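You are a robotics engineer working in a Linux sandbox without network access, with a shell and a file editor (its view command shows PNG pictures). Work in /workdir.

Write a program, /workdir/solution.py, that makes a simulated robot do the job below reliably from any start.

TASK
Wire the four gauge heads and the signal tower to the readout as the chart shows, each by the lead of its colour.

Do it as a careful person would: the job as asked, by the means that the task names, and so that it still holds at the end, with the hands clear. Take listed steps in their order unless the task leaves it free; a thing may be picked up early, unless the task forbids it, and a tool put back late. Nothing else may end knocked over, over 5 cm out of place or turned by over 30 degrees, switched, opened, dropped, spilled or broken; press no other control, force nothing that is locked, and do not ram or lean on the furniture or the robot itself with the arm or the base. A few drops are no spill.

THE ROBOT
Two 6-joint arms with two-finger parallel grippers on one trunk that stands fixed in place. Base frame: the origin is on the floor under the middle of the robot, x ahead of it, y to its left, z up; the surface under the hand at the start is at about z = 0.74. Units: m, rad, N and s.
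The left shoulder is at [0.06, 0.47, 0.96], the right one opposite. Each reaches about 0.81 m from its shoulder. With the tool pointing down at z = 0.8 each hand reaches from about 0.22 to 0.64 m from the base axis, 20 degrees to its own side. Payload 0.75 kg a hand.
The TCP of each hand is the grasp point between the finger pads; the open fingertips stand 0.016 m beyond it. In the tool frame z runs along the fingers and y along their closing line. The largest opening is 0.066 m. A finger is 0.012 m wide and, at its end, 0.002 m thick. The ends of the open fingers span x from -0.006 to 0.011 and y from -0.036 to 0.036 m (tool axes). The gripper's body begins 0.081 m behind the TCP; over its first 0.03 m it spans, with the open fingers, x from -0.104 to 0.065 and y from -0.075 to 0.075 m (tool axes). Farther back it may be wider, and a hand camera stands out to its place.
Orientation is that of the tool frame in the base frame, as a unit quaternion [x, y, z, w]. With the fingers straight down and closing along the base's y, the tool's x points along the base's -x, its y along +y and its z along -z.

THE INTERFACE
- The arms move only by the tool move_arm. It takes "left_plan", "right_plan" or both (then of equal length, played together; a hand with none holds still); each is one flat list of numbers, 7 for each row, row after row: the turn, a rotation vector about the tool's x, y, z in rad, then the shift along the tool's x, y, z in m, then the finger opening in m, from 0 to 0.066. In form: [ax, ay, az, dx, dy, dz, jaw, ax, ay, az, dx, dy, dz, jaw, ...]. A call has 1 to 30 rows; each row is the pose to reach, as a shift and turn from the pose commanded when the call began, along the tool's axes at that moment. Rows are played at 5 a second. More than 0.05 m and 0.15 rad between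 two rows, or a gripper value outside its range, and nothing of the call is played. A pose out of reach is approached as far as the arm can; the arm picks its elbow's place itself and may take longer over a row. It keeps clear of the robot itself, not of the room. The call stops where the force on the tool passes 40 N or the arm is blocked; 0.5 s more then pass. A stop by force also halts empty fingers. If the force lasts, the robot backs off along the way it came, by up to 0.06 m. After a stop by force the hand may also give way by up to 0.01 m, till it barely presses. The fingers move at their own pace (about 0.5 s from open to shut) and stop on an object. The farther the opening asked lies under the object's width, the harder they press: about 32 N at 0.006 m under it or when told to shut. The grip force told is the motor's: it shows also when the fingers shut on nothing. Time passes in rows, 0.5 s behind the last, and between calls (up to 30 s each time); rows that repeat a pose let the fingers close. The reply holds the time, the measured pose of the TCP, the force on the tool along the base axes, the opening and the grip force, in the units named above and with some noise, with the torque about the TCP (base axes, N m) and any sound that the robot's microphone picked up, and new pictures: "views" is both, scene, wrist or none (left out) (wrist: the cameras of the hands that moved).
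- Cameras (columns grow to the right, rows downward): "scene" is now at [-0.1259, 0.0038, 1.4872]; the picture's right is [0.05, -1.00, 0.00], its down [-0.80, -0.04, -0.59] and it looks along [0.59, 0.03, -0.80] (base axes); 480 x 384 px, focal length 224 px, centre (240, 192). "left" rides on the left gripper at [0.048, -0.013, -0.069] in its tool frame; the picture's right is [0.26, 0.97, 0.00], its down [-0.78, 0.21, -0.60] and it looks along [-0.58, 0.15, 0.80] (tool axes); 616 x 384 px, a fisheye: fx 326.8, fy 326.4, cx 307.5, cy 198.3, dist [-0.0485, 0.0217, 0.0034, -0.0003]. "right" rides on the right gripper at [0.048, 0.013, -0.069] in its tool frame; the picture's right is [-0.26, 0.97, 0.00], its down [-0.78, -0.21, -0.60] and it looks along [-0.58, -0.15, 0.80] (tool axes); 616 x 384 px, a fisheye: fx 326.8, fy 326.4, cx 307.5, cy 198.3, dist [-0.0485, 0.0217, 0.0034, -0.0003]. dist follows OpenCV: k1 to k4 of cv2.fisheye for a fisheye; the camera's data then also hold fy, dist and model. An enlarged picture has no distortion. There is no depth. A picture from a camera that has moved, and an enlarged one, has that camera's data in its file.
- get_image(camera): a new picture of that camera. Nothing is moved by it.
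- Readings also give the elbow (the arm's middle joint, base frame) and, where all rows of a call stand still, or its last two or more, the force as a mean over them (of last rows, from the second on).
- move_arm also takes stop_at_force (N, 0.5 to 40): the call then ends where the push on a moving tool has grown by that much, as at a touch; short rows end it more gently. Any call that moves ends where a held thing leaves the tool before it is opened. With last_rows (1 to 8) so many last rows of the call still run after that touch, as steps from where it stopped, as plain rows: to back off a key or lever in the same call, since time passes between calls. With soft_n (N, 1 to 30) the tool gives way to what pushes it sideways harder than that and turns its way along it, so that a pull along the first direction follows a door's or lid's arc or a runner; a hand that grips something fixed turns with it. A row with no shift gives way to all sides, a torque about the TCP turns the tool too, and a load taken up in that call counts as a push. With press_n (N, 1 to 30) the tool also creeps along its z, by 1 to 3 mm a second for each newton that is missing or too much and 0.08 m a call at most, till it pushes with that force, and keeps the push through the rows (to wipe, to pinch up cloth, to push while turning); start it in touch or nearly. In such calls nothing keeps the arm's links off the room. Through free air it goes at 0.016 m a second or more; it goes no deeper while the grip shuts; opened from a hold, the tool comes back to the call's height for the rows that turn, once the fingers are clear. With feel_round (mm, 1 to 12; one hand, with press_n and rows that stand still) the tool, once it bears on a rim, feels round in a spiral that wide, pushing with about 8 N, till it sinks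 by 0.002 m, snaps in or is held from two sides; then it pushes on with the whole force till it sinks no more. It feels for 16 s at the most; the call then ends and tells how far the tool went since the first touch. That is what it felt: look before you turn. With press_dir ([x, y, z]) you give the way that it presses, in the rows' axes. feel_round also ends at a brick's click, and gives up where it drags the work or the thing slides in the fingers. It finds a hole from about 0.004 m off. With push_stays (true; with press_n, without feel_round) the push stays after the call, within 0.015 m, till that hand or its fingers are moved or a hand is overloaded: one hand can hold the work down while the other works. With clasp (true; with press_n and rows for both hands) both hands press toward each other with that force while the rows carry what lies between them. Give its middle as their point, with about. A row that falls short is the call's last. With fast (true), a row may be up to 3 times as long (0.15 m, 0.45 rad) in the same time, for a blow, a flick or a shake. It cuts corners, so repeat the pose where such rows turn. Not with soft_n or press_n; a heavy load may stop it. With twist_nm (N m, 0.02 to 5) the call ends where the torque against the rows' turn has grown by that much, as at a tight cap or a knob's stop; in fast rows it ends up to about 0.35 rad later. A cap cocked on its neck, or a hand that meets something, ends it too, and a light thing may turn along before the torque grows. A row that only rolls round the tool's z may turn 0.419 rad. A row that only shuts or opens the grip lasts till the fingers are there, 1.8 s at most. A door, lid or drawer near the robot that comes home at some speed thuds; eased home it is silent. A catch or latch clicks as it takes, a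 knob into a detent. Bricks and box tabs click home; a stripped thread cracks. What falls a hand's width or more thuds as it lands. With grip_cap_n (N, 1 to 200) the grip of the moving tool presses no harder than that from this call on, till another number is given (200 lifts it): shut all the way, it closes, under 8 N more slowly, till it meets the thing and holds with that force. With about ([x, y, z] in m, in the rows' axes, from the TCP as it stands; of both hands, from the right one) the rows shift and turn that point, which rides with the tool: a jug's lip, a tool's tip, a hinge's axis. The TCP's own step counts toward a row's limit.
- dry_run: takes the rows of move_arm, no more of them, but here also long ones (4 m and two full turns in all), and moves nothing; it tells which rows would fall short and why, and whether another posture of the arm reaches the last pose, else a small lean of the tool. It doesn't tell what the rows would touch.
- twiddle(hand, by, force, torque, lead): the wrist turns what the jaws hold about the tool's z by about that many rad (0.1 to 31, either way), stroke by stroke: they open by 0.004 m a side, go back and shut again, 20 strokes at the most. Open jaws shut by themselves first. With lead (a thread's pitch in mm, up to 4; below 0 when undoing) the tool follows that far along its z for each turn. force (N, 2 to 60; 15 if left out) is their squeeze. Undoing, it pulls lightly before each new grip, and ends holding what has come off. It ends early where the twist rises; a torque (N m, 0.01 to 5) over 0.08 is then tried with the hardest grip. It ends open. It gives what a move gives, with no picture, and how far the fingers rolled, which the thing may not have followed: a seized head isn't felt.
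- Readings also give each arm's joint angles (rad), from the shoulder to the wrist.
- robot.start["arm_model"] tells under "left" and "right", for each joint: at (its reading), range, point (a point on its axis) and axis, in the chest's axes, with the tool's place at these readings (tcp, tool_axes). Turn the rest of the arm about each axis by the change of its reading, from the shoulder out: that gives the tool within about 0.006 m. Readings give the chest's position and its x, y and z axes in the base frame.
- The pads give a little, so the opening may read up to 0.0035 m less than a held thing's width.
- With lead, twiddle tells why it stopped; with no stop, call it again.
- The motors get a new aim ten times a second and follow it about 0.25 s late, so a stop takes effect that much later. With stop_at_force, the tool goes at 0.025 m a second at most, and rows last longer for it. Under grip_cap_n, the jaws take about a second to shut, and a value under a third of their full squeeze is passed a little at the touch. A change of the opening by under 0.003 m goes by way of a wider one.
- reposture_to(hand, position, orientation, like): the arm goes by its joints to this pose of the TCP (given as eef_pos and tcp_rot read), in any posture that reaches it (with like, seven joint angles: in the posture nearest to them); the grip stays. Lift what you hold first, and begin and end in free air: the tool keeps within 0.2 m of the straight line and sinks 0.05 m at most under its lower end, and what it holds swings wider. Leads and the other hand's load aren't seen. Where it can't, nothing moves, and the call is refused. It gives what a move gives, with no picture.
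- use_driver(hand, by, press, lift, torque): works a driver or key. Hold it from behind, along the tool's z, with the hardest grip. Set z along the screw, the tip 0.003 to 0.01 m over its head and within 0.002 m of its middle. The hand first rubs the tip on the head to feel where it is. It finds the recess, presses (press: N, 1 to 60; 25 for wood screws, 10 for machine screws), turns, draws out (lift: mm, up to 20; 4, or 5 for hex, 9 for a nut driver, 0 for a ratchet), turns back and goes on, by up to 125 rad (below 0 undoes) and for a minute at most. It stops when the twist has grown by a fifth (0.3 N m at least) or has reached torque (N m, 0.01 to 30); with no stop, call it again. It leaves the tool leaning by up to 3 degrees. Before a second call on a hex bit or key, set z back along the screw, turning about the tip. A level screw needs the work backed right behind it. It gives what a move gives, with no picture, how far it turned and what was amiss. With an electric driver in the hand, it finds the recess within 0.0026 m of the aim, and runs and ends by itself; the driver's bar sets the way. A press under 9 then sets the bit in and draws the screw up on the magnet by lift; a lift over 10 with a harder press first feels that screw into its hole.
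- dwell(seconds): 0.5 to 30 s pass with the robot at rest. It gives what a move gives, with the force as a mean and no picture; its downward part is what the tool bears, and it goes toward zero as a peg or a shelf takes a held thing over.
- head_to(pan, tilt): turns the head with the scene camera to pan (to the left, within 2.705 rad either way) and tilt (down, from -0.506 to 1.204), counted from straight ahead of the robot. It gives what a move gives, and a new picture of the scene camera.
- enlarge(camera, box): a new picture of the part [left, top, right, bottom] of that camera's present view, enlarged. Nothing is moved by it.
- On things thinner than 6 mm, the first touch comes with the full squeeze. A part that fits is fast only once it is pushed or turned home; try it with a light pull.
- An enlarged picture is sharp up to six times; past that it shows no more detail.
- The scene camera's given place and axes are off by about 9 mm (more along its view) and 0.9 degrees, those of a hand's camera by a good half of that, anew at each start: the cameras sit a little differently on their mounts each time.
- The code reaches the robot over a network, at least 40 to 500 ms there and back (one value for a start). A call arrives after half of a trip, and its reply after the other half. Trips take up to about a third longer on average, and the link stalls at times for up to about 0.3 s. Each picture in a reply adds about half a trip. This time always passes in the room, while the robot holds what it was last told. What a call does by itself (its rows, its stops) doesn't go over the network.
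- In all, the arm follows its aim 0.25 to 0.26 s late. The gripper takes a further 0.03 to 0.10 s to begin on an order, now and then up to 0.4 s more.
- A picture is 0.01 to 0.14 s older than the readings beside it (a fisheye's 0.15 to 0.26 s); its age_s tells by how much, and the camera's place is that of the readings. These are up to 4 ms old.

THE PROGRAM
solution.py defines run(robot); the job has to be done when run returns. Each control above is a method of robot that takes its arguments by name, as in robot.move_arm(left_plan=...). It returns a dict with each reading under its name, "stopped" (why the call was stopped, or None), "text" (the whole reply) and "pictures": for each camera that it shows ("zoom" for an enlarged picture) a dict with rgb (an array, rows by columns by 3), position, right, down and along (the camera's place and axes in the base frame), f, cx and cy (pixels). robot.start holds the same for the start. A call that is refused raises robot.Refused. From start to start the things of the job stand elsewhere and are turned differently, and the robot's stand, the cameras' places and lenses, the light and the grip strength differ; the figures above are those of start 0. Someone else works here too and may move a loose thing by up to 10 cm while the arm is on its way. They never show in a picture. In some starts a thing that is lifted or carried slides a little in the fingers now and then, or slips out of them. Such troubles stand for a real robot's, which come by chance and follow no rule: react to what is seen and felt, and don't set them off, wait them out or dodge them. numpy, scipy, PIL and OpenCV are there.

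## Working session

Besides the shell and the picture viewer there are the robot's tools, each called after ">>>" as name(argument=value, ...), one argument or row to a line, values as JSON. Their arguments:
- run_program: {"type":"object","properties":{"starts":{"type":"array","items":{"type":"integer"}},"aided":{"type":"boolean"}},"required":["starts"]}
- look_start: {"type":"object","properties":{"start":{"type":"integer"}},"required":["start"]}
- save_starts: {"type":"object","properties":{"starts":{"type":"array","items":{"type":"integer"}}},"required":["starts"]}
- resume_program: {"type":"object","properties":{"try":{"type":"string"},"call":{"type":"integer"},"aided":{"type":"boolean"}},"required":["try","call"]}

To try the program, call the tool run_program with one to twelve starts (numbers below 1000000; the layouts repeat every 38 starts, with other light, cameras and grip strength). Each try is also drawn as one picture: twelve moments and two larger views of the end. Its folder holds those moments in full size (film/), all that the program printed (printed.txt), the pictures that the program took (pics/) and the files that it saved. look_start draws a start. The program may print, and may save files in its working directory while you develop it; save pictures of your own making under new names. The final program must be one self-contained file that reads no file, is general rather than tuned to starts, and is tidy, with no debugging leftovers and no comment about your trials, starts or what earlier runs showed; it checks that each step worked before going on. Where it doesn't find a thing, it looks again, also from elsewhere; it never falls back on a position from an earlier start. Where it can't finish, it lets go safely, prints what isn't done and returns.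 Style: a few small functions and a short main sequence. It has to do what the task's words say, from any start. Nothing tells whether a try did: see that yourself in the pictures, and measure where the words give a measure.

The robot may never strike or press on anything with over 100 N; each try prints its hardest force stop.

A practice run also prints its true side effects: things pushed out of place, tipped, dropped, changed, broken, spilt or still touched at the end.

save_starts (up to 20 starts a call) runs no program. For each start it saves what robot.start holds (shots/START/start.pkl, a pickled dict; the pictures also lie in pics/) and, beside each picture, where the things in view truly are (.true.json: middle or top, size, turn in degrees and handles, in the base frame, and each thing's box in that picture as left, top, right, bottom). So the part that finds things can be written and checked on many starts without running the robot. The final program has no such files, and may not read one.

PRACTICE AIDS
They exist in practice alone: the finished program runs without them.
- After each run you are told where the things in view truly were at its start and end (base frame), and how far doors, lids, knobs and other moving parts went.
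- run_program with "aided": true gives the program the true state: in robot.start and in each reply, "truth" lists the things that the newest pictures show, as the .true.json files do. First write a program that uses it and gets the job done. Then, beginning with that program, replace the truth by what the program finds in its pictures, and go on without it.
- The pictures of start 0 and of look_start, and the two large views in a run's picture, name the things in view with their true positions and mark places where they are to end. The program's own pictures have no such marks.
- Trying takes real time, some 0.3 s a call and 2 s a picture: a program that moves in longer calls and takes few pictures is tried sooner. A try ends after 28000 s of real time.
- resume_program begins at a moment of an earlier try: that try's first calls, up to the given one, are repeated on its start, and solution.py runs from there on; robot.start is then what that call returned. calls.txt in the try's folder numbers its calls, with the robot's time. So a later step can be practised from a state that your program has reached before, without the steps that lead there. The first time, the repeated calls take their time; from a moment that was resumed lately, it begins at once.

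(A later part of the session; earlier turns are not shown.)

```bash
cd /workdir && ls runs | tail -15 && wc -l src/*.py && cat src/e_bench.py
```

```text
028_start21
028_start26
028_start8
029_start28
029_start29
029_start30
029_start31
029_start32
029_start33
029_start34
029_start35
029_start36
029_start37
029_start46
029_start64
  117 src/a_geometry.py
  408 src/b_vision.py
  170 src/c_arm.py
   88 src/d_calibration.py
  229 src/e_bench.py
  233 src/f_plan.py
  189 src/g_job.py
  193 src/h_room.py
   47 src/i_main.py
 1674 total


# ---------------------------------------------------------------- the bench

TABLE = (np.eye(4), (0, -1, 0), (1, 1, TABLE_Z))
PLATFORM = (np.eye(4), (-0.3, -0.8, 0.6), (PLATFORM_EDGE, 0.8, PLATFORM_Z))


class Bench:
    """The arms, the sockets and what the scene camera last saw."""

    def __init__(self, robot):
        self.robot = robot
        self.arms = [Arm(robot, "left"), Arm(robot, "right")]
        self.overview = robot.head_to(pan=0, tilt=0.9)["pictures"]["scene"]
        self.camera_error = np.zeros(6)
        self.ports, self.heads, self.plugs = [], [], []
        self.readout = self.top = None
        self.courses = {}            # where each lead lay before the first plug went in
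        self.in_vain = []            # the moves that left their socket empty

    @property
    def camera(self):
        return given_pose(self.overview) @ frame(*np.split(self.camera_error, 2))

    @property
    def sockets(self):
        return self.ports + self.heads

    def empty(self, colour):
        return [socket for socket in self.sockets if socket.colour == colour and not socket.done]

    def loose(self, colour):
        return [plug for plug in self.plugs if plug.colour == colour]

    def devices(self, moved=()):
        """Boxes round the devices; moved gives the poses of those heads that are to stand elsewhere."""
        places = {head: head.at for head in self.heads} | dict(moved)
        boxes = [(at, *box) for head, at in places.items() for box in head.shape]
        return boxes if self.readout is None else [(self.readout, *READOUT_SHAPE), *boxes]

    def obstacles(self, moved=()):
        return [PLATFORM, *self.devices(moved), *((s.at, *PLUG_SHAPE) for s in self.sockets if s.done)]

    def photograph(self, far_point):
        """A sharp picture of the bench up to a point, put together from enlargements."""
        self.overview = self.robot.get_image(camera="scene")["pictures"]["scene"]
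        whole, tile = View(self.overview, self.camera), np.array([80, 64])
        corners = whole.project([(0.2, 0.5, TABLE_Z), (0.2, -0.5, TABLE_Z), far_point])
        counts = np.ceil(np.ptp(corners, axis=0) / tile).astype(int)
        first = np.array([corners[:2, 0].mean(), corners[:2, 1].mean()]) - counts * tile * (0.5, 1)
        first = np.clip(first.astype(int), 0, whole.rgb.shape[1::-1] - counts * tile)
        pictures, tiles = [], []
        for left, top in first + lattice(*map(range, counts))[:, :2].astype(int) * tile:
            box = np.r_[left, top, (left, top) + tile]
            pictures.append(self.robot.enlarge(camera="scene", box=box.tolist())["pictures"]["zoom"])
            rgb = pictures[-1]["rgb"].astype(np.float32)
            small = cv2.resize(rgb, tile, interpolation=cv2.INTER_AREA).sum(2) + 1
            gains = whole.rgb[box[1]:box[3], box[0]:box[2]].sum(2) / small
            tiles.append(rgb * np.median(gains[small >= small.mean()]))
        rgb = np.hstack([np.vstack(column) for column in np.split(np.array(tiles), counts[0])])
        return View({**pictures[0], "rgb": rgb}, self.camera)

    def travel(self, arm, goal, lowest=0.9, load=np.zeros((0, 3))):
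        """Takes the hand to a pose by the shortest way that keeps clear of things."""
        start, last = arm.hand, arm.posture(goal)
        if last is None:
            raise Setback(f"out of the {arm.side} arm's reach")
        points, boxes = np.vstack([hand_points(max(arm.opening, arm.jaw)), load]), self.obstacles()
        turns = [arm.hand_at(angles) for angles in np.linspace(arm.angles, last, 9)]
        turning = 8 * max(np.linalg.norm(turn_of(inverse(a) @ b)) for a, b in zip(turns, turns[1:]))
        step = 0.03 if len(load) else 0.044

        def way(height, back):
            up, over = (frame(place=(0, 0, max(0, height - end[2, 3]))) @ end for end in (start, goal))
            leave, arrive = up[:3, 3] - (back, 0, 0), over[:3, 3] - back * levelled(goal)[:3, 0]
            count = int(max(np.linalg.norm(arrive - leave) / step, turning / 0.125)) + 2
            across = [frame(turn_of(arm.hand_at(angles)), place) for angles, place
                      in zip(np.linspace(arm.angles, last, count), np.linspace(leave, arrive, count))]
            stops = [start, up, *across, over, goal]
            return [hand for a, b in zip(stops, stops[1:]) if np.abs(a - b).max() > 1e-3
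                    for hand in between(a, b, step)] or [goal]

        def cost(path):
            crowding = sum(max(0, 1 - clearance(apply(hand, points), boxes) / 0.015) ** 3 for hand in path)
            overreach = 30 * max(0, max(np.linalg.norm(arm.wrist(hand)) for hand in path) - REACH)
            return crowding + overreach + sum(distance(a, b) for a, b in zip([start] + path, path))

        arm.follow(min((way(lowest + rise, back) for rise in (0, 0.03, 0.06, 0.1, 0.14)
                        for back in (0, 0.04, 0.09)), key=cost), learn=0.8)
        if distance(arm.hand, goal) > (0.025 if arm.aim_known else 0.1):
            raise Setback(f"the {arm.side} hand did not arrive")

    def park(self, arm):
        self.travel(arm, pose(0.28, 0.5 * arm.sign, 1.03), 0.93)
        if not arm.aim_known:
            arm.renew_aim()

    def tour(self, arm, hands, until=bool):
        """Halts at each of those poses that the hand can safely take, then parks it."""
        arm.jaw = WIDE
        for hand in hands:
            free = clearance(apply(hand, hand_points(WIDE)), self.obstacles()) > 0.025
            if not until() and free and arm.posture(hand) is not None:
                self.travel(arm, hand, 0.88)
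                yield arm.angles
        self.park(arm)

    def align_ports(self, seen):
        """Places the readout and all its sockets by those that were seen."""
        sides = {port: PORT_PITCH * ((len(self.ports) - 1) / 2 - k) for k, port in enumerate(self.ports)}
        self.readout = levelled(facing(seen[0], seen[-1])) @ pose(y=-(sides[seen[0]] + sides[seen[-1]]) / 2)
        for port, side in sides.items():
            port.at = self.readout @ pose(y=side)

    def recognise(self, found):
        """Takes sockets that were seen empty for known ones, by label and place; returns the others."""
        scores = np.array([[word_match(new.word, old.word) + 0.5 * (distance(new.at, old.at) < 0.02 + 0.02 * old.lost)
                            - distance(new.at, old.at) - (new.ring is not old.ring)
                            for old in self.sockets] for new in found]).reshape(-1, len(self.sockets))
        seen = {self.sockets[old]: found[new] for new, old in zip(*linear_sum_assignment(scores, maximize=True))
                if scores[new, old] > 0.68}
        for socket, sight in seen.items():
            socket.at, socket.done, socket.lost = sight.at, False, False
        if seen.keys() & self.ports:
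            self.align_ports([port for port in self.ports if port in seen])
        return [sight for sight in found if sight not in seen.values()]

    def survey(self):
        """Looks where the sockets and the loose plugs are now, and which sockets are empty."""
        view = self.photograph((max(s.at[0, 3] for s in self.sockets) + 0.03, 0, SOCKET_Z + 0.04))
        self.recognise(find_sockets(view))
        self.plugs = []
        self.top = self.note_plugs(view)
        if not any(socket.done for socket in self.sockets):
            self.courses |= {colour: course(self.loose(colour)) for colour in COLOURS if len(self.loose(colour)) == 2}

    def note_plugs(self, view):
        top = TopView(view, [PLATFORM, *self.devices()])
        for colour in filter(self.empty, COLOURS):
            known = [(s.at, 0.026) for s in self.sockets if s.done and s.colour == colour]
            known += [(plug.at, 0.014) for plug in self.loose(colour)]
            taken = [(view.on_level(view.project(middle_of(at)), TopView.CORNER[2]), reach) for at, reach in known]
            fresh = [at for at in top.plugs(colour)
                     if all(np.linalg.norm(middle_of(at) - place) > reach for place, reach in taken)
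                     and clearance(middle_of(at)[None], self.devices()) > 0.002]
            for at in fresh[:2 - len(taken)]:
                at = fit_plug(view, colour, at, (0, 0, 0.06, 0.0015, 0.0015, 0))[0]
                self.plugs.append(Plug(at, colour, top))
        return top


def assign_colours(bench, chart):
    for end, sockets in enumerate((bench.heads, bench.ports)):
        scores = [[word_match(chart[colour][end], socket.word) if colour in chart else 0.6
                   for colour in COLOURS] for socket in sockets]
        for k, colour in zip(*linear_sum_assignment(scores, maximize=True)):
            sockets[k].colour = COLOURS[colour]


def search_heads(bench):
    """Looks with the hand cameras for the sockets of heads that the scene camera does not show."""
    def complete():
        return sum(not head.lost for head in bench.heads) >= len(COLOURS)

    lost = [head.at for head in bench.heads if head.lost]
    for arm in sorted(bench.arms, key=lambda arm: -arm.sign * (lost[0][1, 3] if lost else -1)):
        own = sorted((head for head in bench.heads if arm.sign * (head.at - bench.readout)[1, 3] > 0),
                     key=lambda head: -arm.sign * head.at[1, 3])
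        places = lost + [head.at @ pose(x, y) for x, y in ((0.12, 0), (0, 0.11), (0, -0.11)) for head in own]
        hands = [place @ pose(yaw=yaw * arm.sign) @ pose(-0.11, 0, 0.155, tilt=22)
                 for place in places for yaw in (-45, -20, 40)]
        if not complete():
            for _ in bench.tour(arm, hands, until=complete):
                found = find_sockets(arm.look_at(apply(arm.hand, (0.045, 0, -0.185)), 0.24))
                fresh = [socket for socket in bench.recognise([s for s in found if s.ring is HEAD_RING])
                         if clearance(apply(socket.at, [HEAD_MIDDLE]), bench.devices()) > 0.02]
                bench.heads += fresh[:len(COLOURS) - len(bench.heads)]
    for head in bench.heads:
        head.lost = False


def search_chart(bench, chart):
    """Reads further rows of the chart with the hand cameras."""
    for arm in bench.arms:
        hands = [bench.readout @ pose(-0.03, side * arm.sign, 0.27, -100 * side * arm.sign, 0, 55)
                 for side in (0.05, 0.15)]
        if len(chart) < len(COLOURS) - 1:
            for _ in bench.tour(arm, hands):
                view = arm.look_at(apply(bench.readout, (0.2, 0, 0.16)), 0.4)
                chart = read_chart(view, bench.readout) | chart
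    return chart


def search_plugs(bench, colour):
    """Looks along the bench with the hand cameras, beginning where most of that lead shows."""
    def complete():
        return len(bench.loose(colour)) >= len(bench.empty(colour))

    shown = (bench.top.maps[colour] * bench.top.inland)[:, :350].sum(1) + 1e-6
    near = TopView.CORNER[1] + np.average(np.arange(len(shown)), weights=shown) / 1000
    for arm in sorted(bench.arms, key=lambda arm: -arm.sign * near):
        hands = [pose(0.29, y * arm.sign, 0.9, -90 * arm.sign)
                 for y in sorted((0.08, 0.2, 0.32, 0.44, 0.56), key=lambda y: abs(y - 0.05 - arm.sign * near))]
        if not complete():
            for _ in bench.tour(arm, hands, until=complete):
                bench.note_plugs(arm.look())


def read_station(bench):
    """Finds the sockets, and from the chart which colour of lead each is to get."""
    for arm in bench.arms:
        bench.park(arm)
    view = bench.photograph((0.85, 0, 1.05))
    sockets = find_sockets(view)
    bench.ports, bench.heads = find_ports(view, sockets), [s for s in sockets if s.ring is HEAD_RING]
    if len(bench.ports) != len(COLOURS) or not bench.heads:
        raise Setback("the readout's sockets are not all in view")
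    calibrate(bench)
    bench.align_ports(bench.ports)
    view.camera = bench.camera
    chart = search_chart(bench, read_chart(view, bench.readout))
    if len(chart) < len(COLOURS) - 1:
        raise Setback("the chart could not be read")
    search_heads(bench)
    assign_colours(bench, chart)
    bench.heads = [head for head in bench.heads if head.colour]
    for head in bench.heads:
        head.origin = head.at.copy()
```

```bash
cd /workdir && cat src/f_plan.py src/g_job.py
```

```text
# ---------------------------------------------------------------- choosing what to do next

STANDOFF, CABLE_STEP, CLICK_FORCE = 0.014, 0.007, 10
PLUG_POINTS = lattice((PIN, 0, -0.015, -0.03, -0.045), (-0.006, 0.006), (-0.007,))
FINGER_ROOM = lattice(np.linspace(-0.024, -0.006, 7), (-0.016, -0.012, 0.012, 0.016))
# The hand's poses in the plug's frame, each with what it costs: for plugging in, and for shifting.
GRIPS = [(abs(tilt - 23) / 20, pose(-back, 0, -0.0044, tilt=tilt))
         for tilt, back in ((23, 0.02), (15, 0.021), (29, 0.019), (36, 0.018))]
ANY_GRIPS = [(cost + (yaw > 0), pose(-BODY / 2, yaw=yaw) @ pose(BODY / 2) @ grip) for yaw in (0, 180)
             for cost, grip in GRIPS + [(1, pose(-0.018, 0, -0.0044))]]


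@dataclass(eq=False)
class Hold:
    """How an arm holds a plug at one place; at is the plug's frame there, rolled with the hand."""
    cost: float
    arm: Arm
    grip: np.ndarray
    at: np.ndarray
    roll: float


@dataclass(eq=False)
class Move:
    """What is done with a plug next, on its way to a socket: connect, hand_over or tug."""
    cost: float
    action: Callable
    plug: Plug
    pick: Hold
    place: Hold
    socket: Socket
    arrived: bool = False          # the plug got as far as the socket's mouth


def holds(arms, grips, at, approach, rolls, boxes, opening=AJAR):
    """For each grip and arm, the best lean round a frame's x axis with which the hand fits there."""
    steps = np.array([[at @ frame((np.radians(roll), 0, 0)) @ step for step in approach] for roll in rolls])
    boxes = [box for box in boxes if clearance(at[None, :3, 3], [box]) < 0.2]
    for cost, grip in grips:
        hands = steps @ grip
        points = hand_points(opening) @ hands[..., :3, :3].swapaxes(2, 3) + hands[..., None, :3, 3]
        rooms = np.broadcast_to(clearance(points.reshape(len(rolls), -1, 3), boxes), len(rolls))
        costs = cost + 3 * ramp(rooms, 0.012, 0) ** 2 + (np.array(rolls) / max(*rolls, 1)) ** 2
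        for arm in arms:
            for k in np.argsort(costs):
                if rooms[k] > 0.001 and all(arm.posture(hand) is not None for hand in hands[k]):
                    yield Hold(costs[k], arm, grip, at @ pose(roll=rolls[k]), rolls[k])
                    break


def cheapest(options):
    return min(options, key=lambda option: option.cost, default=None)


def bench_holds(arms, grips, at, boxes):
    return holds(arms, grips, at, (pose(), pose(z=0.045)), range(-24, 25, 8), boxes)


def socket_holds(arms, at, boxes):
    approach = (pose(-0.004), pose(-PIN - STANDOFF))
    if clearance(apply(at @ approach[1], PLUG_POINTS), boxes) > 0.001:
        for hold in holds(arms, GRIPS, at, approach, range(-48, 49, 8), boxes):
            hold.cost += 4 * ramp(hold.arm.torque(at[:3, 3], CLICK_FORCE * at[:3, 0]), 5.1, 6.1)
            yield hold


def tangle(plug):
    """How much other leads lie on a plug, or where the fingers come down beside it."""
    top = plug.top
    total = top.mean(top.clutter, plug.at, FINGER_ROOM)
    for colour in set(COLOURS) - {plug.colour}:
        rear = -0.025 if colour == "black" else -0.045
        total += 2 * top.mean(top.maps[colour], plug.at, lattice(np.linspace(rear, 0.012, 20), (-0.002, 0, 0.002)))
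    return total


def curve_between(a, b, length):
    """A smooth curve of that length, seen from above, that leaves both frames backward."""
    t = np.linspace(0, 1, 30)
    weights = np.transpose([(1 - t) ** 3, 3 * t * (1 - t) ** 2, 3 * t ** 2 * (1 - t), t ** 3])
    curves = [weights @ np.vstack([apply(a, ends), apply(b, ends[::-1])])[:, :2]
              for bulge in np.arange(0.01, 0.36, 0.005) for ends in [lattice((0, -bulge), (0,))]]
    return min(np.float32(curves), key=lambda curve: abs(cv2.arcLength(curve, False) - length))


def route(bench, colour):
    """Roughly the curve in which a lead lies once both its ends are in."""
    a, b = ([socket.at @ pose(-BODY - BOOT) for socket in bench.sockets if socket.colour == colour] * 2)[:2]
    return curve_between(a, b, CABLE)


def underfoot(socket, plugs, reach):
    """How many of these plugs lie where a lead that leaves the socket comes down."""
    return sum(ramp(distance(plug.at, socket.at @ pose(-0.04)), reach, reach / 2) for plug in plugs)


def hindrance(bench, colour):
    """How much a lead, once it is in, would lie on the other leads' plugs and before their sockets."""
    curve, others = route(bench, colour), [plug for plug in bench.plugs if plug.colour != colour]
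    plugs = [cv2.pointPolygonTest(curve, middle_of(plug.at)[:2], True) for plug in others]
    sockets = [cv2.pointPolygonTest(curve, apply(socket.at, (-0.03, 0, 0))[:2], True)
               for socket in bench.sockets if socket.colour != colour and not socket.done]
    tautness = np.linalg.norm(curve[0] - curve[-1]) / CABLE
    return (tautness * (ramp(np.array(plugs), -0.08, -0.01).sum() + ramp(np.abs(sockets), 0.04, 0.02).sum())
            + sum(underfoot(socket, others, 0.12) for socket in bench.empty(colour)))


def stopover(bench, move):
    """A free place on the bench where one hand can lay the plug for the one that plugs it in."""
    boxes, around = bench.obstacles(), lattice(np.linspace(-0.045, 0.025, 24), np.linspace(-0.025, 0.025, 17))
    anchors = [s.at @ pose(-0.05) for s in bench.sockets if s.done and s.colour == move.plug.colour]

    def cost(spot):
        turn = np.linalg.norm(turn_of(inverse(move.plug.at) @ spot))
        return (12 * (1 - bench.top.mean(bench.top.bare, spot, around)) + 0.4 * turn
                + 2 * distance(spot, move.plug.at) + 4 * abs(spot[1, 3] - move.socket.at[1, 3]))

    spots = [pose(x, y, TABLE_Z + PLUG_RADIUS, yaw) for x, y, yaw
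             in lattice(np.arange(0.28, 0.5, 0.03), np.arange(-0.42, 0.43, 0.03), range(-90, 91, 30))]
    spots = [spot for spot in spots if 0.04 < distance(spot, move.plug.at) < 0.45
             and all(distance(spot, anchor) < 0.7 * CABLE for anchor in anchors)]
    for spot in sorted(spots, key=cost):
        if clearance(apply(spot, PLUG_POINTS), boxes) > 0.05:
            ways = [cheapest(holds([hold.arm], [(0, hold.grip)], spot, (pose(), pose(0.015, 0, 0.045)), (0, -8, 8), boxes))
                    for hold in (move.pick, move.place)]
            if all(ways):
                return ways[0]
    return None


def cable_of(plug):
    """Frames along the cable that leaves a plug, x pointing back to the plug."""
    def shown(at):
        return plug.top.mean(plug.top.maps[plug.colour], at, lattice(np.linspace(-0.024, -0.002, 12), (-0.001, 0.001)))

    at = plug.at @ pose(-BODY - BOOT)
    while shown(at := max((at @ pose(yaw=yaw) for yaw in range(-30, 31, 5)), key=shown)) > 0.15:
        at = at @ pose(-CABLE_STEP)
        yield at


def course(plugs):
    """Points over a loose lead: as far as it shows from either plug, and bridged where it is hidden.

    A lead that looks too long from above is raised over something; then only its ends count.
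    """
    steps = int(0.8 * CABLE / CABLE_STEP)
    short, long = sorted(([plug.at @ pose(-BODY - BOOT), *list(itertools.islice(cable_of(plug), steps))[:-2]]
                          for plug in plugs), key=len)
    short = short[:steps // 2]
    long = long[:steps - len(short)]
    hidden = CABLE - CABLE_STEP * (len(short) + len(long) - 2)
    points = [*curve_between(short[-1], long[-1], hidden), *(at[:2, 3] for at in short + long)]
    if distance(short[-1], long[-1]) > hidden:
        points = [plug.at[:2, 3] for plug in plugs]
    return np.insert(points, 2, SOCKET_Z, 1)


def tugs(bench, plug):
    """Moves that draw a plug by its cable out of where it lies."""
    boxes, top = bench.obstacles(), plug.top
    for at in itertools.islice(cable_of(plug), 0, 16, 2):
        pick = cheapest(bench_holds(bench.arms, ANY_GRIPS, at @ pose(z=-0.005), boxes))
        for yaw, length in itertools.product((-50, -25, 0, 25, 50), (0.05, 0.07, 0.09) if pick else ()):
            shift = frame(place=-length * (at @ pose(yaw=yaw))[:3, 0])
            place = cheapest(holds([pick.arm], [(0, pick.grip)], shift @ at, [pose()], (0, -16, 16), boxes))
            if place:
                cramp = ramp(clearance(apply(shift @ plug.at, PLUG_POINTS), boxes), 0.06, 0.01)
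                clutter = tangle(Plug(shift @ plug.at, plug.colour, top)) + top.mean(top.clutter, at, FINGER_ROOM)
                clutter += 0.5 * ramp(top.mean(top.maps[plug.colour], at, lattice((-0.02, -0.014), (0,))), 0.6, 0.2)
                cost = 3.5 + (pick.cost + place.cost) / 2 + 8 * clutter + 3 * cramp + abs(yaw) / 80
                yield Move(cost + 5 * distance(at, plug.at), tug, plug, pick, place, bench.empty(plug.colour)[0])


def plug_moves(bench, plug, ways):
    """All moves for one plug; ways holds for each empty socket how a hand fits there."""
    picks = list(bench_holds(bench.arms, ANY_GRIPS, plug.at, bench.obstacles()))
    others = [other for other in bench.plugs if other is not plug]
    costs = {socket: 4 * distance(plug.at, socket.at) + 3 * underfoot(socket, others, 0.08)
             for socket in ways if ways[socket]}
    for socket, cost in costs.items():
        for pick, place in itertools.product(picks, ways[socket]):
            direct = pick.arm is place.arm and np.allclose(pick.grip, place.grip)
            yield Move(cost + 12 * tangle(plug) + pick.cost + place.cost + 2.5 * (not direct),
                       connect if direct else hand_over, plug, pick, place, socket)
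    for move in tugs(bench, plug) if costs else ():
        move.cost += min(cost + cheapest(ways[socket]).cost for socket, cost in costs.items())
        yield move


def repetition(move, earlier):
    """How much a move is like an earlier one that left its socket empty."""
    if earlier.arrived and move.socket is earlier.socket:
        return 2 if move.action is tug else (
            0.5 + (move.place.arm is earlier.place.arm) + 0.5 * (move.place.grip is earlier.place.grip))
    if earlier.arrived or move.plug.colour != earlier.plug.colour or move.action is not earlier.action:
        return 0
    return (0.5 * (move.socket is earlier.socket) + 0.5 * (move.pick.arm is earlier.pick.arm)
            + 0.5 * (move.pick.grip is earlier.pick.grip) + 1.5 * (distance(move.pick.at, earlier.pick.at) < 0.01)
            + 1.0 * (move.action is not connect))


def lead_order(bench):
    """The colours still to do: a lead that is begun comes first, then what hinders least."""
    def cost(colour):
        missing = max(len(bench.empty(colour)) - len(bench.loose(colour)), 0)
        away = any(straying(head, head.at) > 1.15 for head in bench.heads if head.colour == colour)
        return (30 * len(bench.empty(colour)) + 10 * away + 3 * hindrance(bench, colour)
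                + 5 * sum(map(tangle, bench.loose(colour))) + missing)

    return sorted(filter(bench.empty, COLOURS), key=cost)


def choose_move(bench, colour):
    """The best next move for one lead, or None."""
    ways = {socket: list(socket_holds(bench.arms, socket.at, bench.obstacles())) for socket in bench.empty(colour)}
    moves = []
    for plug in bench.loose(colour):
        for move in plug_moves(bench, plug, ways):
            move.cost += sum(repetition(move, earlier) for earlier in bench.in_vain)
            moves.append(move)
    stuck = set()
    for move in sorted(moves, key=lambda move: move.cost):
        if move.action is not hand_over:
            return move
        if (move.plug, move.pick.arm, move.place.arm) not in stuck:
            stuck.add((move.plug, move.pick.arm, move.place.arm))
            move.place = stopover(bench, move)
            if move.place:
                return move
    return None


# ---------------------------------------------------------------- handling a plug

CARRY_Z = SOCKET_Z + 0.025
# Where the pin is aimed, one after the other: toward the arm's own side, and up.
NUDGES = np.array([(0.6, 0.6), (0.6, 0.6), (2, 0.5), (0.5, 2), (0.5, -1.2), (-1.2, 0.3)]) / 1000


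def see_held(arm, colour, held):
    """A close view of the held plug, and its pose in the hand."""
    if not 0.009 < arm.opening < 0.017:
        raise Setback(f"the fingers do not hold the {colour} plug")
    view = arm.look_at((arm.hand @ held)[:3, 3], 0.06)
    for doubt in (1, 2.5):
        spread = (0, 0.07 * doubt, 0.03, 0.003 * doubt, 0.001, 0.002 * doubt)
        at, found = fit_plug(view, colour, arm.hand @ held, spread)
        if found > 0.5 / doubt ** 0.4:
            return view, inverse(arm.hand) @ at
    raise Setback(f"the {colour} plug sits badly between the fingers")


def pick_up(bench, move):
    """Takes the plug off the bench; returns its pose in the hand."""
    arm, colour, at = move.pick.arm, move.plug.colour, move.plug.at

    def above(height):
        return at @ pose(roll=move.pick.roll) @ pose(z=height) @ move.pick.grip

    arm.jaw = AJAR - 0.0002 * abs(move.pick.roll)
    bench.travel(arm, above(0.045))
    for height, doubt in ((0.03, 0.005), (0.018, 0.002)):
        arm.go(above(height), learn=0.7)
        view = arm.look_at(middle_of(at), 0.085)
        at, found = fit_plug(view, colour, at, (0, 0.03, 20 * doubt, doubt, doubt, 0.002))
        if found < 0.4:
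            raise Setback(f"the {colour} plug is not where it was")
        at = levelled(at)
    arm.go(above(0.009), learn=0.5)
    arm.go(above(0))
    arm.grip(SHUT)
    arm.go(above(0.04), learn=0.7)
    return see_held(arm, colour, inverse(move.pick.grip))[1]


def lay_down(bench, hold):
    bench.travel(hold.arm, pose(z=0.002) @ hold.at @ hold.grip, CARRY_Z, apply(inverse(hold.grip), PLUG_POINTS))


def hand_before(move, held, gap, nudge=(0, 0)):
    """The hand's pose when the tip of the pin is that far in front of the socket."""
    side, up = nudge
    return move.socket.at @ pose(-PIN - gap, side * move.place.arm.sign, up, roll=move.place.roll) @ inverse(held)


def depth_in(move, held):
    return (inverse(move.socket.at) @ move.place.arm.hand @ held)[0, 3] + PIN


def see_socket(view, socket, doubt, enough):
    at, found = fit_ring(view, socket.ring, socket.at, (0, 0, 0.05, doubt, doubt, 0.7 * doubt))
    if found > enough:
        socket.at = at
    return found > enough


def line_up(move, held, nudge):
    """Brings the pin close before the socket, by sight of both; returns the plug's pose in the hand."""
    arm, socket = move.place.arm, move.socket
    for aside in (0, 0.007, 0.014):
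        if aside:
            arm.go(hand_before(move, held, STANDOFF, (-aside, 0)))
        view, held = see_held(arm, socket.colour, held)
        if see_socket(view, socket, 0.004, 0.42):
            break
    else:
        socket.lost = True
        raise Setback(f"the socket for the {socket.colour} plug is not where it was")
    if aside:
        arm.go(hand_before(move, held, STANDOFF + 0.002, nudge))
    arm.go(hand_before(move, held, 0.011, nudge), learn=0.6)
    view, held = see_held(arm, socket.colour, held)
    see_socket(view, socket, 0.0015, 0.33)
    arm.go(hand_before(move, held, 0.007, nudge), learn=0.6)
    if distance(arm.hand, hand_before(move, held, 0.007, nudge)) > 0.007:
        raise Setback(f"something holds the {socket.colour} plug back")
    if clearance(apply(pose(roll=move.place.roll) @ inverse(held), hand_points(arm.opening)),
                 [(np.eye(4), *socket.shape[0])]) < 0:
        raise Setback(f"the {socket.colour} plug is held too near its pin")
    return held


def off_line(move, hand):
    """How far the hand is beside the line along which it should push to that pose."""
    return np.linalg.norm(np.cross((move.place.arm.hand - hand)[:3, 3], move.socket.at[:3, 0]))


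def enter(move, held, nudge):
    """Sets the pin in the hole with little force; False if it has missed."""
    arm = move.place.arm
    arm.go(hand_before(move, held, 0.003, nudge), learn=0.4)
    path = [hand_before(move, held, gap, nudge) for gap in (0.001, -0.001, -0.002, -0.003, -0.005, -0.008)]
    for force in (0, 1.5, 3, 4.5):
        arm.follow(path[-2:] if force else path, push=force * unit((path[-1] - arm.hand)[:3, 3]))
        if depth_in(move, held) > (0.003 if off_line(move, path[-1]) < 0.0025 else -0.001):
            break
    return depth_in(move, held) > 0.003


def push_home(move, held):
    """Pushes harder and harder till the click, bearing down a little so that the device stays."""
    arm, axis = move.place.arm, move.socket.at[:3, 0]
    path = [frame(place=(PIN - short - depth_in(move, held)) * axis) @ arm.hand for short in (0.004, 0)]
    for force in (7, 9.5, 12, 14, 16, 18, 21):
        with suppress(Setback):
            arm.follow(path, push=force * (axis - (0, 0, 0.25)))
        if arm.clicked:
            return
        if not arm.aim_known or off_line(move, path[-1]) > 0.0035 or depth_in(move, held) > PIN + 0.006:
            break
    raise Setback(f"the {move.socket.colour} plug did not click")


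def back_off(move, held):
    """Draws the pin out; a plug that does not come along is let go."""
    move.place.arm.go(hand_before(move, held, STANDOFF))
    if depth_in(move, held) > -0.006:
        move.place.arm.release()


def connect(bench, move):
    arm, socket, held = move.place.arm, move.socket, pick_up(bench, move)
    bench.travel(arm, hand_before(move, held, STANDOFF), CARRY_Z, apply(held, PLUG_POINTS))
    for nudge in NUDGES:
        try:
            held, move.arrived = line_up(move, held, nudge), True
            if enter(move, held, nudge):
                push_home(move, held)
                socket.at[:2, 3], socket.done = (arm.hand @ held)[:2, 3], True
                return
        finally:
            if not socket.done:
                back_off(move, held)
    raise Setback(f"the {socket.colour} plug did not find its socket")


def hand_over(bench, move):
    pick_up(bench, move)
    lay_down(bench, move.place)


def tug(bench, move):
    arm, hand = move.pick.arm, move.pick.at @ move.pick.grip
    arm.jaw = AJAR - 0.005
    bench.travel(arm, pose(z=0.04) @ hand)
    for height in (0.025, 0.014):
        arm.go(pose(z=height) @ hand, learn=0.7)
    for height in np.arange(0.007, -0.004, -0.002):
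        arm.follow([pose(z=height + 0.002) @ hand, pose(z=height) @ hand])
        if arm.force[2] > 5:
            break
    arm.grip(SHUT)
    arm.go(pose(z=0.012) @ hand)
    arm.go(pose(z=0.005) @ move.place.at @ move.place.grip)


def withdraw(bench, arm):
    """Lets go and takes the hand out of the way."""
    for _ in range(3):
        with suppress(Setback):
            arm.release()
            arm.go(arm.hand @ pose(z=0.035))
            bench.park(arm)
            return


def carry_out(bench, move):
    arm, lags = move.pick.arm, move.pick.arm.lags
    try:
        move.action(bench, move)
    except Setback as setback:
        print(f"Looking again: {setback}.")
        arm.lags = lags
        if arm.jaw == SHUT and arm.opening > 0.005:
            with suppress(Setback):
                lay_down(bench, move.pick)
    if not move.socket.done:
        bench.in_vain.append(move)
    withdraw(bench, arm)
```

```bash
cd /workdir && cat src/h_room.py src/i_main.py
```

```text
# ---------------------------------------------------------------- moving a head out of the way

MOST_SHIFT, MOST_TURN = 0.043, np.radians(24)      # how far from its place a head may be left
FAR = 2.4                                          # how many times as far it may go for a while
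TIP, SWINGS = 0.14, np.radians([7.5, 15, 22.5, 30, 37.5])
HANDLE_GRIPS = [(tilt / 30, pose(tilt=tilt) @ pose(-0.005, 0, -0.01)) for tilt in (0, 12, 24, 36, 45)]


@dataclass(eq=False)
class Walk:
    """A head goes through poses in steps: each tips it on one foot and swings it by an angle."""
    cost: float
    head: Socket
    steps: list
    poses: list

    @property
    def to(self):
        return self.poses[-1]


def handle_of(head):
    """Where the fingers take a head: by its lamp, or by the arm on its post."""
    return pose(0.045, 0, 0.104) if head.shape == TOWER else pose(0.05, 0, 0.08)


def tipping_force(head):
    return 5 if head.shape == TOWER else 7.5


def outward(foot):
    return unit((foot - HEAD_MIDDLE) * (1, 1, 0))


def swung(foot, angle, tip=0.0):
    """A head's motion in its own frame when it is tipped on a foot and swung round it."""
    return frame((0, 0, angle), foot) @ frame(tip * np.cross((0, 0, 1), outward(foot))) @ frame(place=-foot)


def straying(head, at):
    """The share of the allowed shift or turn that a head has used up at this pose."""
    change = inverse(head.origin) @ at
    return max(np.linalg.norm(apply(change, HEAD_MIDDLE) - HEAD_MIDDLE) / MOST_SHIFT,
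               abs(np.radians(yaw_of(change))) / MOST_TURN)


def body_of(head):
    """Points on a head's housing, on its plug if that is in, and on the hand that holds it."""
    depth, half, top = head.shape[0][1]
    return np.vstack([lattice(np.linspace(0, depth, 7), np.linspace(-half, half, 7), (-0.02, top - 0.003)),
                      apply(handle_of(head) @ HANDLE_GRIPS[0][1], hand_points(0.04)), PLUG_POINTS * head.done])


def others_than(bench, head):
    return [box for box in bench.obstacles() if box[0] is not head.at]


def misplacement(bench, head, at):
    """How bad a pose is for a head: far from its place or its port, close to a loose plug or on a lead."""
    housing = [(at, *head.shape[0])]
    port = next(port for port in bench.ports if port.colour == head.colour)
    total = np.interp(straying(head, at), (0, 0.7, 1, 1.15, FAR), (0, 0.5, 2.5, 9, 12))
    total += sum(1.5 * ramp(clearance(apply(plug.at, PLUG_POINTS), housing), 0.03, 0.01) for plug in bench.plugs)
    for colour in filter(bench.empty, bench.courses):
        total += np.interp(clearance(bench.courses[colour], housing), (-0.008, -0.001, 0.005, 0.012), (25, 3, 0.7, 0))
    return total + 15 * ramp(distance(at @ pose(-0.05), port.at @ pose(-0.05)) / CABLE, 0.74, 0.9) ** 2


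def cramp(bench, head, moved):
    """What it costs to plug in at a head, with some of the heads moved."""
    if head.done:
        return 0
    hold = cheapest(socket_holds(bench.arms, moved.get(head, head.at), bench.obstacles(moved)))
    return 2 * hold.cost if hold else 30


def walks(bench, head, leeway):
    """The poses that a head can get to without meeting anything, each by the fewest steps."""
    body, (depth, half, _) = body_of(head), head.shape[0][1]
    boxes = others_than(bench, head) + [(s.at, *LEAD_SHAPE) for s in bench.sockets if s.done and s is not head]
    boxes = [box for box in boxes if clearance(apply(head.at, body), [box]) < 0.15]
    feet = lattice((0.005, depth - 0.005), (0.005 - half, half - 0.005), (TABLE_Z - SOCKET_Z,))
    steps = [(foot, way * angle) for foot in feet for way in (-1, 1) for angle in SWINGS]
    tipped, upright = (np.array([swung(*step, tip) for step in steps]) for tip in (TIP, 0))
    limit, found, seen = max(leeway, straying(head, head.at)) + 0.6, [Walk(0, head, [], [head.at])], set()
    for walk in found:
        moves = walk.to @ tipped
        rooms = clearance(body @ moves[:, :3, :3].swapaxes(1, 2) + moves[:, None, :3, 3], [PLATFORM, *boxes])
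        for k in np.flatnonzero(np.minimum.accumulate(rooms.reshape(-1, len(SWINGS)), 1) > 0.003):
            to = walk.to @ upright[k]
            cell = (*np.round(apply(to, HEAD_MIDDLE) / (0.008 * limit - 0.004)), round(yaw_of(to)))
            if cell not in seen and straying(head, to) < limit:
                seen.add(cell)
                poses = [*walk.poses, walk.to @ swung(steps[k][0], 0, TIP), moves[k], to]
                found.append(Walk(walk.cost + 0.15, head, [*walk.steps, steps[k]], poses))
    before = misplacement(bench, head, head.at)
    for walk in found[1:]:
        if straying(head, walk.to) < leeway:
            walk.cost += 1.5 + misplacement(bench, head, walk.to) - before
            yield walk


def handle_holds(bench, walk):
    """How an arm can hold and tip a head all along its walk; the round lamp may be taken from the side."""
    head, handle = walk.head, handle_of(walk.head)
    way = [inverse(head.at @ handle) @ at @ handle for at in walk.poses[::-1]]
    grips = [(cost + abs(yaw) / 100, pose(yaw=yaw) @ grip) for cost, grip in HANDLE_GRIPS
             for yaw in ((0, -30, 30) if head.shape == TOWER else (0,))]
    pushes = [((at @ handle)[:3, 3], tipping_force(head) * at[:3, :3] @ outward(foot))
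              for at, (foot, _) in zip(walk.poses[::3], walk.steps)]
    for hold in holds(bench.arms, grips, head.at @ handle, [*way, pose(z=0.055)], (0,), others_than(bench, head), 0.05):
        hold.cost += sum(6 * ramp(hold.arm.torque(*push), 3.9, 5) for push in pushes)
        yield hold


def choose_walk(bench, troubled):
    """The first walk of the plan that helps a head most, or None.

    A plan moves one or two heads a little, or one so far that it has to be put back later.
    """
    near = sorted((head for head in bench.heads if distance(head.at, troubled.at) < 0.19),
                  key=lambda head: head is not troubled)
    walkers = [head for head in near if head.shape != LOW_HEAD and head.patience > 0]
    short = [walk for head in walkers for walk in walks(bench, head, 1)]
    long = [walk for head in walkers if head.patience > 3 for walk in walks(bench, head, FAR)]
    pairs = [(a, b) for a, b in itertools.combinations(short, 2) if a.head is not b.head]
    plans = [(walk,) for walk in short + long] + random.Random(0).sample(pairs, min(len(pairs), 8000))
    best, least = None, sum(cramp(bench, head, {}) for head in near)
    for plan in sorted(plans, key=lambda plan: sum(walk.cost for walk in plan)):
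        total = sum(walk.cost for walk in plan)
        for head in near:
            total += cramp(bench, head, {walk.head: walk.to for walk in plan}) if total < least else 0
        for walk in plan:
            total += next((hold.cost for hold in handle_holds(bench, walk)), np.inf) if total < least else 0
        if total < least:
            best, least = plan[-1], total
    return best


def swing(arm, head, foot, angle):
    """Tips the held head on one foot, swings it round that foot and sets it down."""
    at, grip, force = head.at, inverse(head.at) @ arm.hand, tipping_force(head)

    def lead(stages, force):
        hands = [at @ swung(foot, *stage) @ grip for stage in stages]
        way = (at @ swung(foot, stages[-1][0]))[:3, :3] @ outward(foot)
        arm.follow(hands, push=force * way)
        return (hands[-1] - arm.hand)[:3, 3] @ way

    stages = [(0, TIP / 3), (0, 2 * TIP / 3), (0, TIP)]
    while lead(stages, force) > 0.004:
        stages, force = stages[-2:], force + 1.5
        if force > 15:
            raise Setback("a head in the way does not tip")
    for angles in np.array_split(np.linspace(0, angle, 7)[1:], 2):
        lead([(part, TIP) for part in angles], force)
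    lead([(angle, 2 * TIP / 3), (angle, TIP / 3), (angle, 0)], 0.6 * force)
    lead([(angle, 0)], 0)
    head.at = pose(*(arm.hand @ inverse(grip))[:2, 3], SOCKET_Z, yaw_of(arm.hand @ inverse(grip)))
    if distance(head.at, at @ swung(foot, angle)) > 0.012:
        raise Setback("a head in the way did not follow the hand")


def walk_head(bench, walk, hold):
    arm, hand, head = hold.arm, hold.at @ hold.grip, walk.head
    arm.jaw = WIDE
    bench.travel(arm, pose(z=0.055) @ hand)
    for height in (0.04, 0.025, 0.012, 0):
        arm.go(pose(z=height) @ hand, learn=0.7)
    arm.grip(SHUT)
    head.lost = True
    if arm.opening < 0.0155:
        raise Setback("the fingers missed the head in the way")
    for foot, angle in walk.steps:
        swing(arm, head, foot, angle)
    head.lost = False


def make_room(bench):
    """Moves one head that blocks a socket or stands on a lead, or puts one back; False if none has to."""
    for head in bench.heads:
        if misplacement(bench, head, head.at) + cramp(bench, head, {}) > 3.5 and (walk := choose_walk(bench, head)):
            hold = cheapest(handle_holds(bench, walk))
            walk.head.patience -= 1
            try:
                walk_head(bench, walk, hold)
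            except Setback as setback:
                print(f"Looking again: {setback}.")
            withdraw(bench, hold.arm)
            return True
    return False


# ---------------------------------------------------------------- the job

MOST_STEPS = 50


def move_plug(bench):
    """Makes the next move of the first lead that has one; a lead that keeps failing waits till last."""
    for colour in sorted(lead_order(bench), key=lambda c: sum(move.plug.colour == c for move in bench.in_vain) // 6):
        search_plugs(bench, colour)
        if move := choose_move(bench, colour):
            carry_out(bench, move)
            return True
    return False


def wire(bench):
    """One step at a time, each after a fresh look; a lead that is begun is finished before a head is moved."""
    for _ in range(MOST_STEPS):
        bench.survey()
        search_heads(bench)
        begun = any(len(bench.empty(colour)) == 1 for colour in COLOURS)
        if not any(step(bench) for step in ((move_plug, make_room) if begun else (make_room, move_plug))):
            return


def report(bench):
    for colour in COLOURS:
        count = sum(socket.done for socket in bench.sockets if socket.colour == colour)
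        if count < 2:
            print(f"Not done: the {colour} lead is plugged in at {count} of its 2 ends.")


def run(robot):
    bench = Bench(robot)
    for _ in range(3):
        try:
            if not any(socket.colour for socket in bench.sockets):
                read_station(bench)
            wire(bench)
            break
        except (Setback, robot.Refused) as setback:
            print(f"Beginning anew: {setback}.")
            for arm in bench.arms:
                withdraw(bench, arm)
    report(bench)
```

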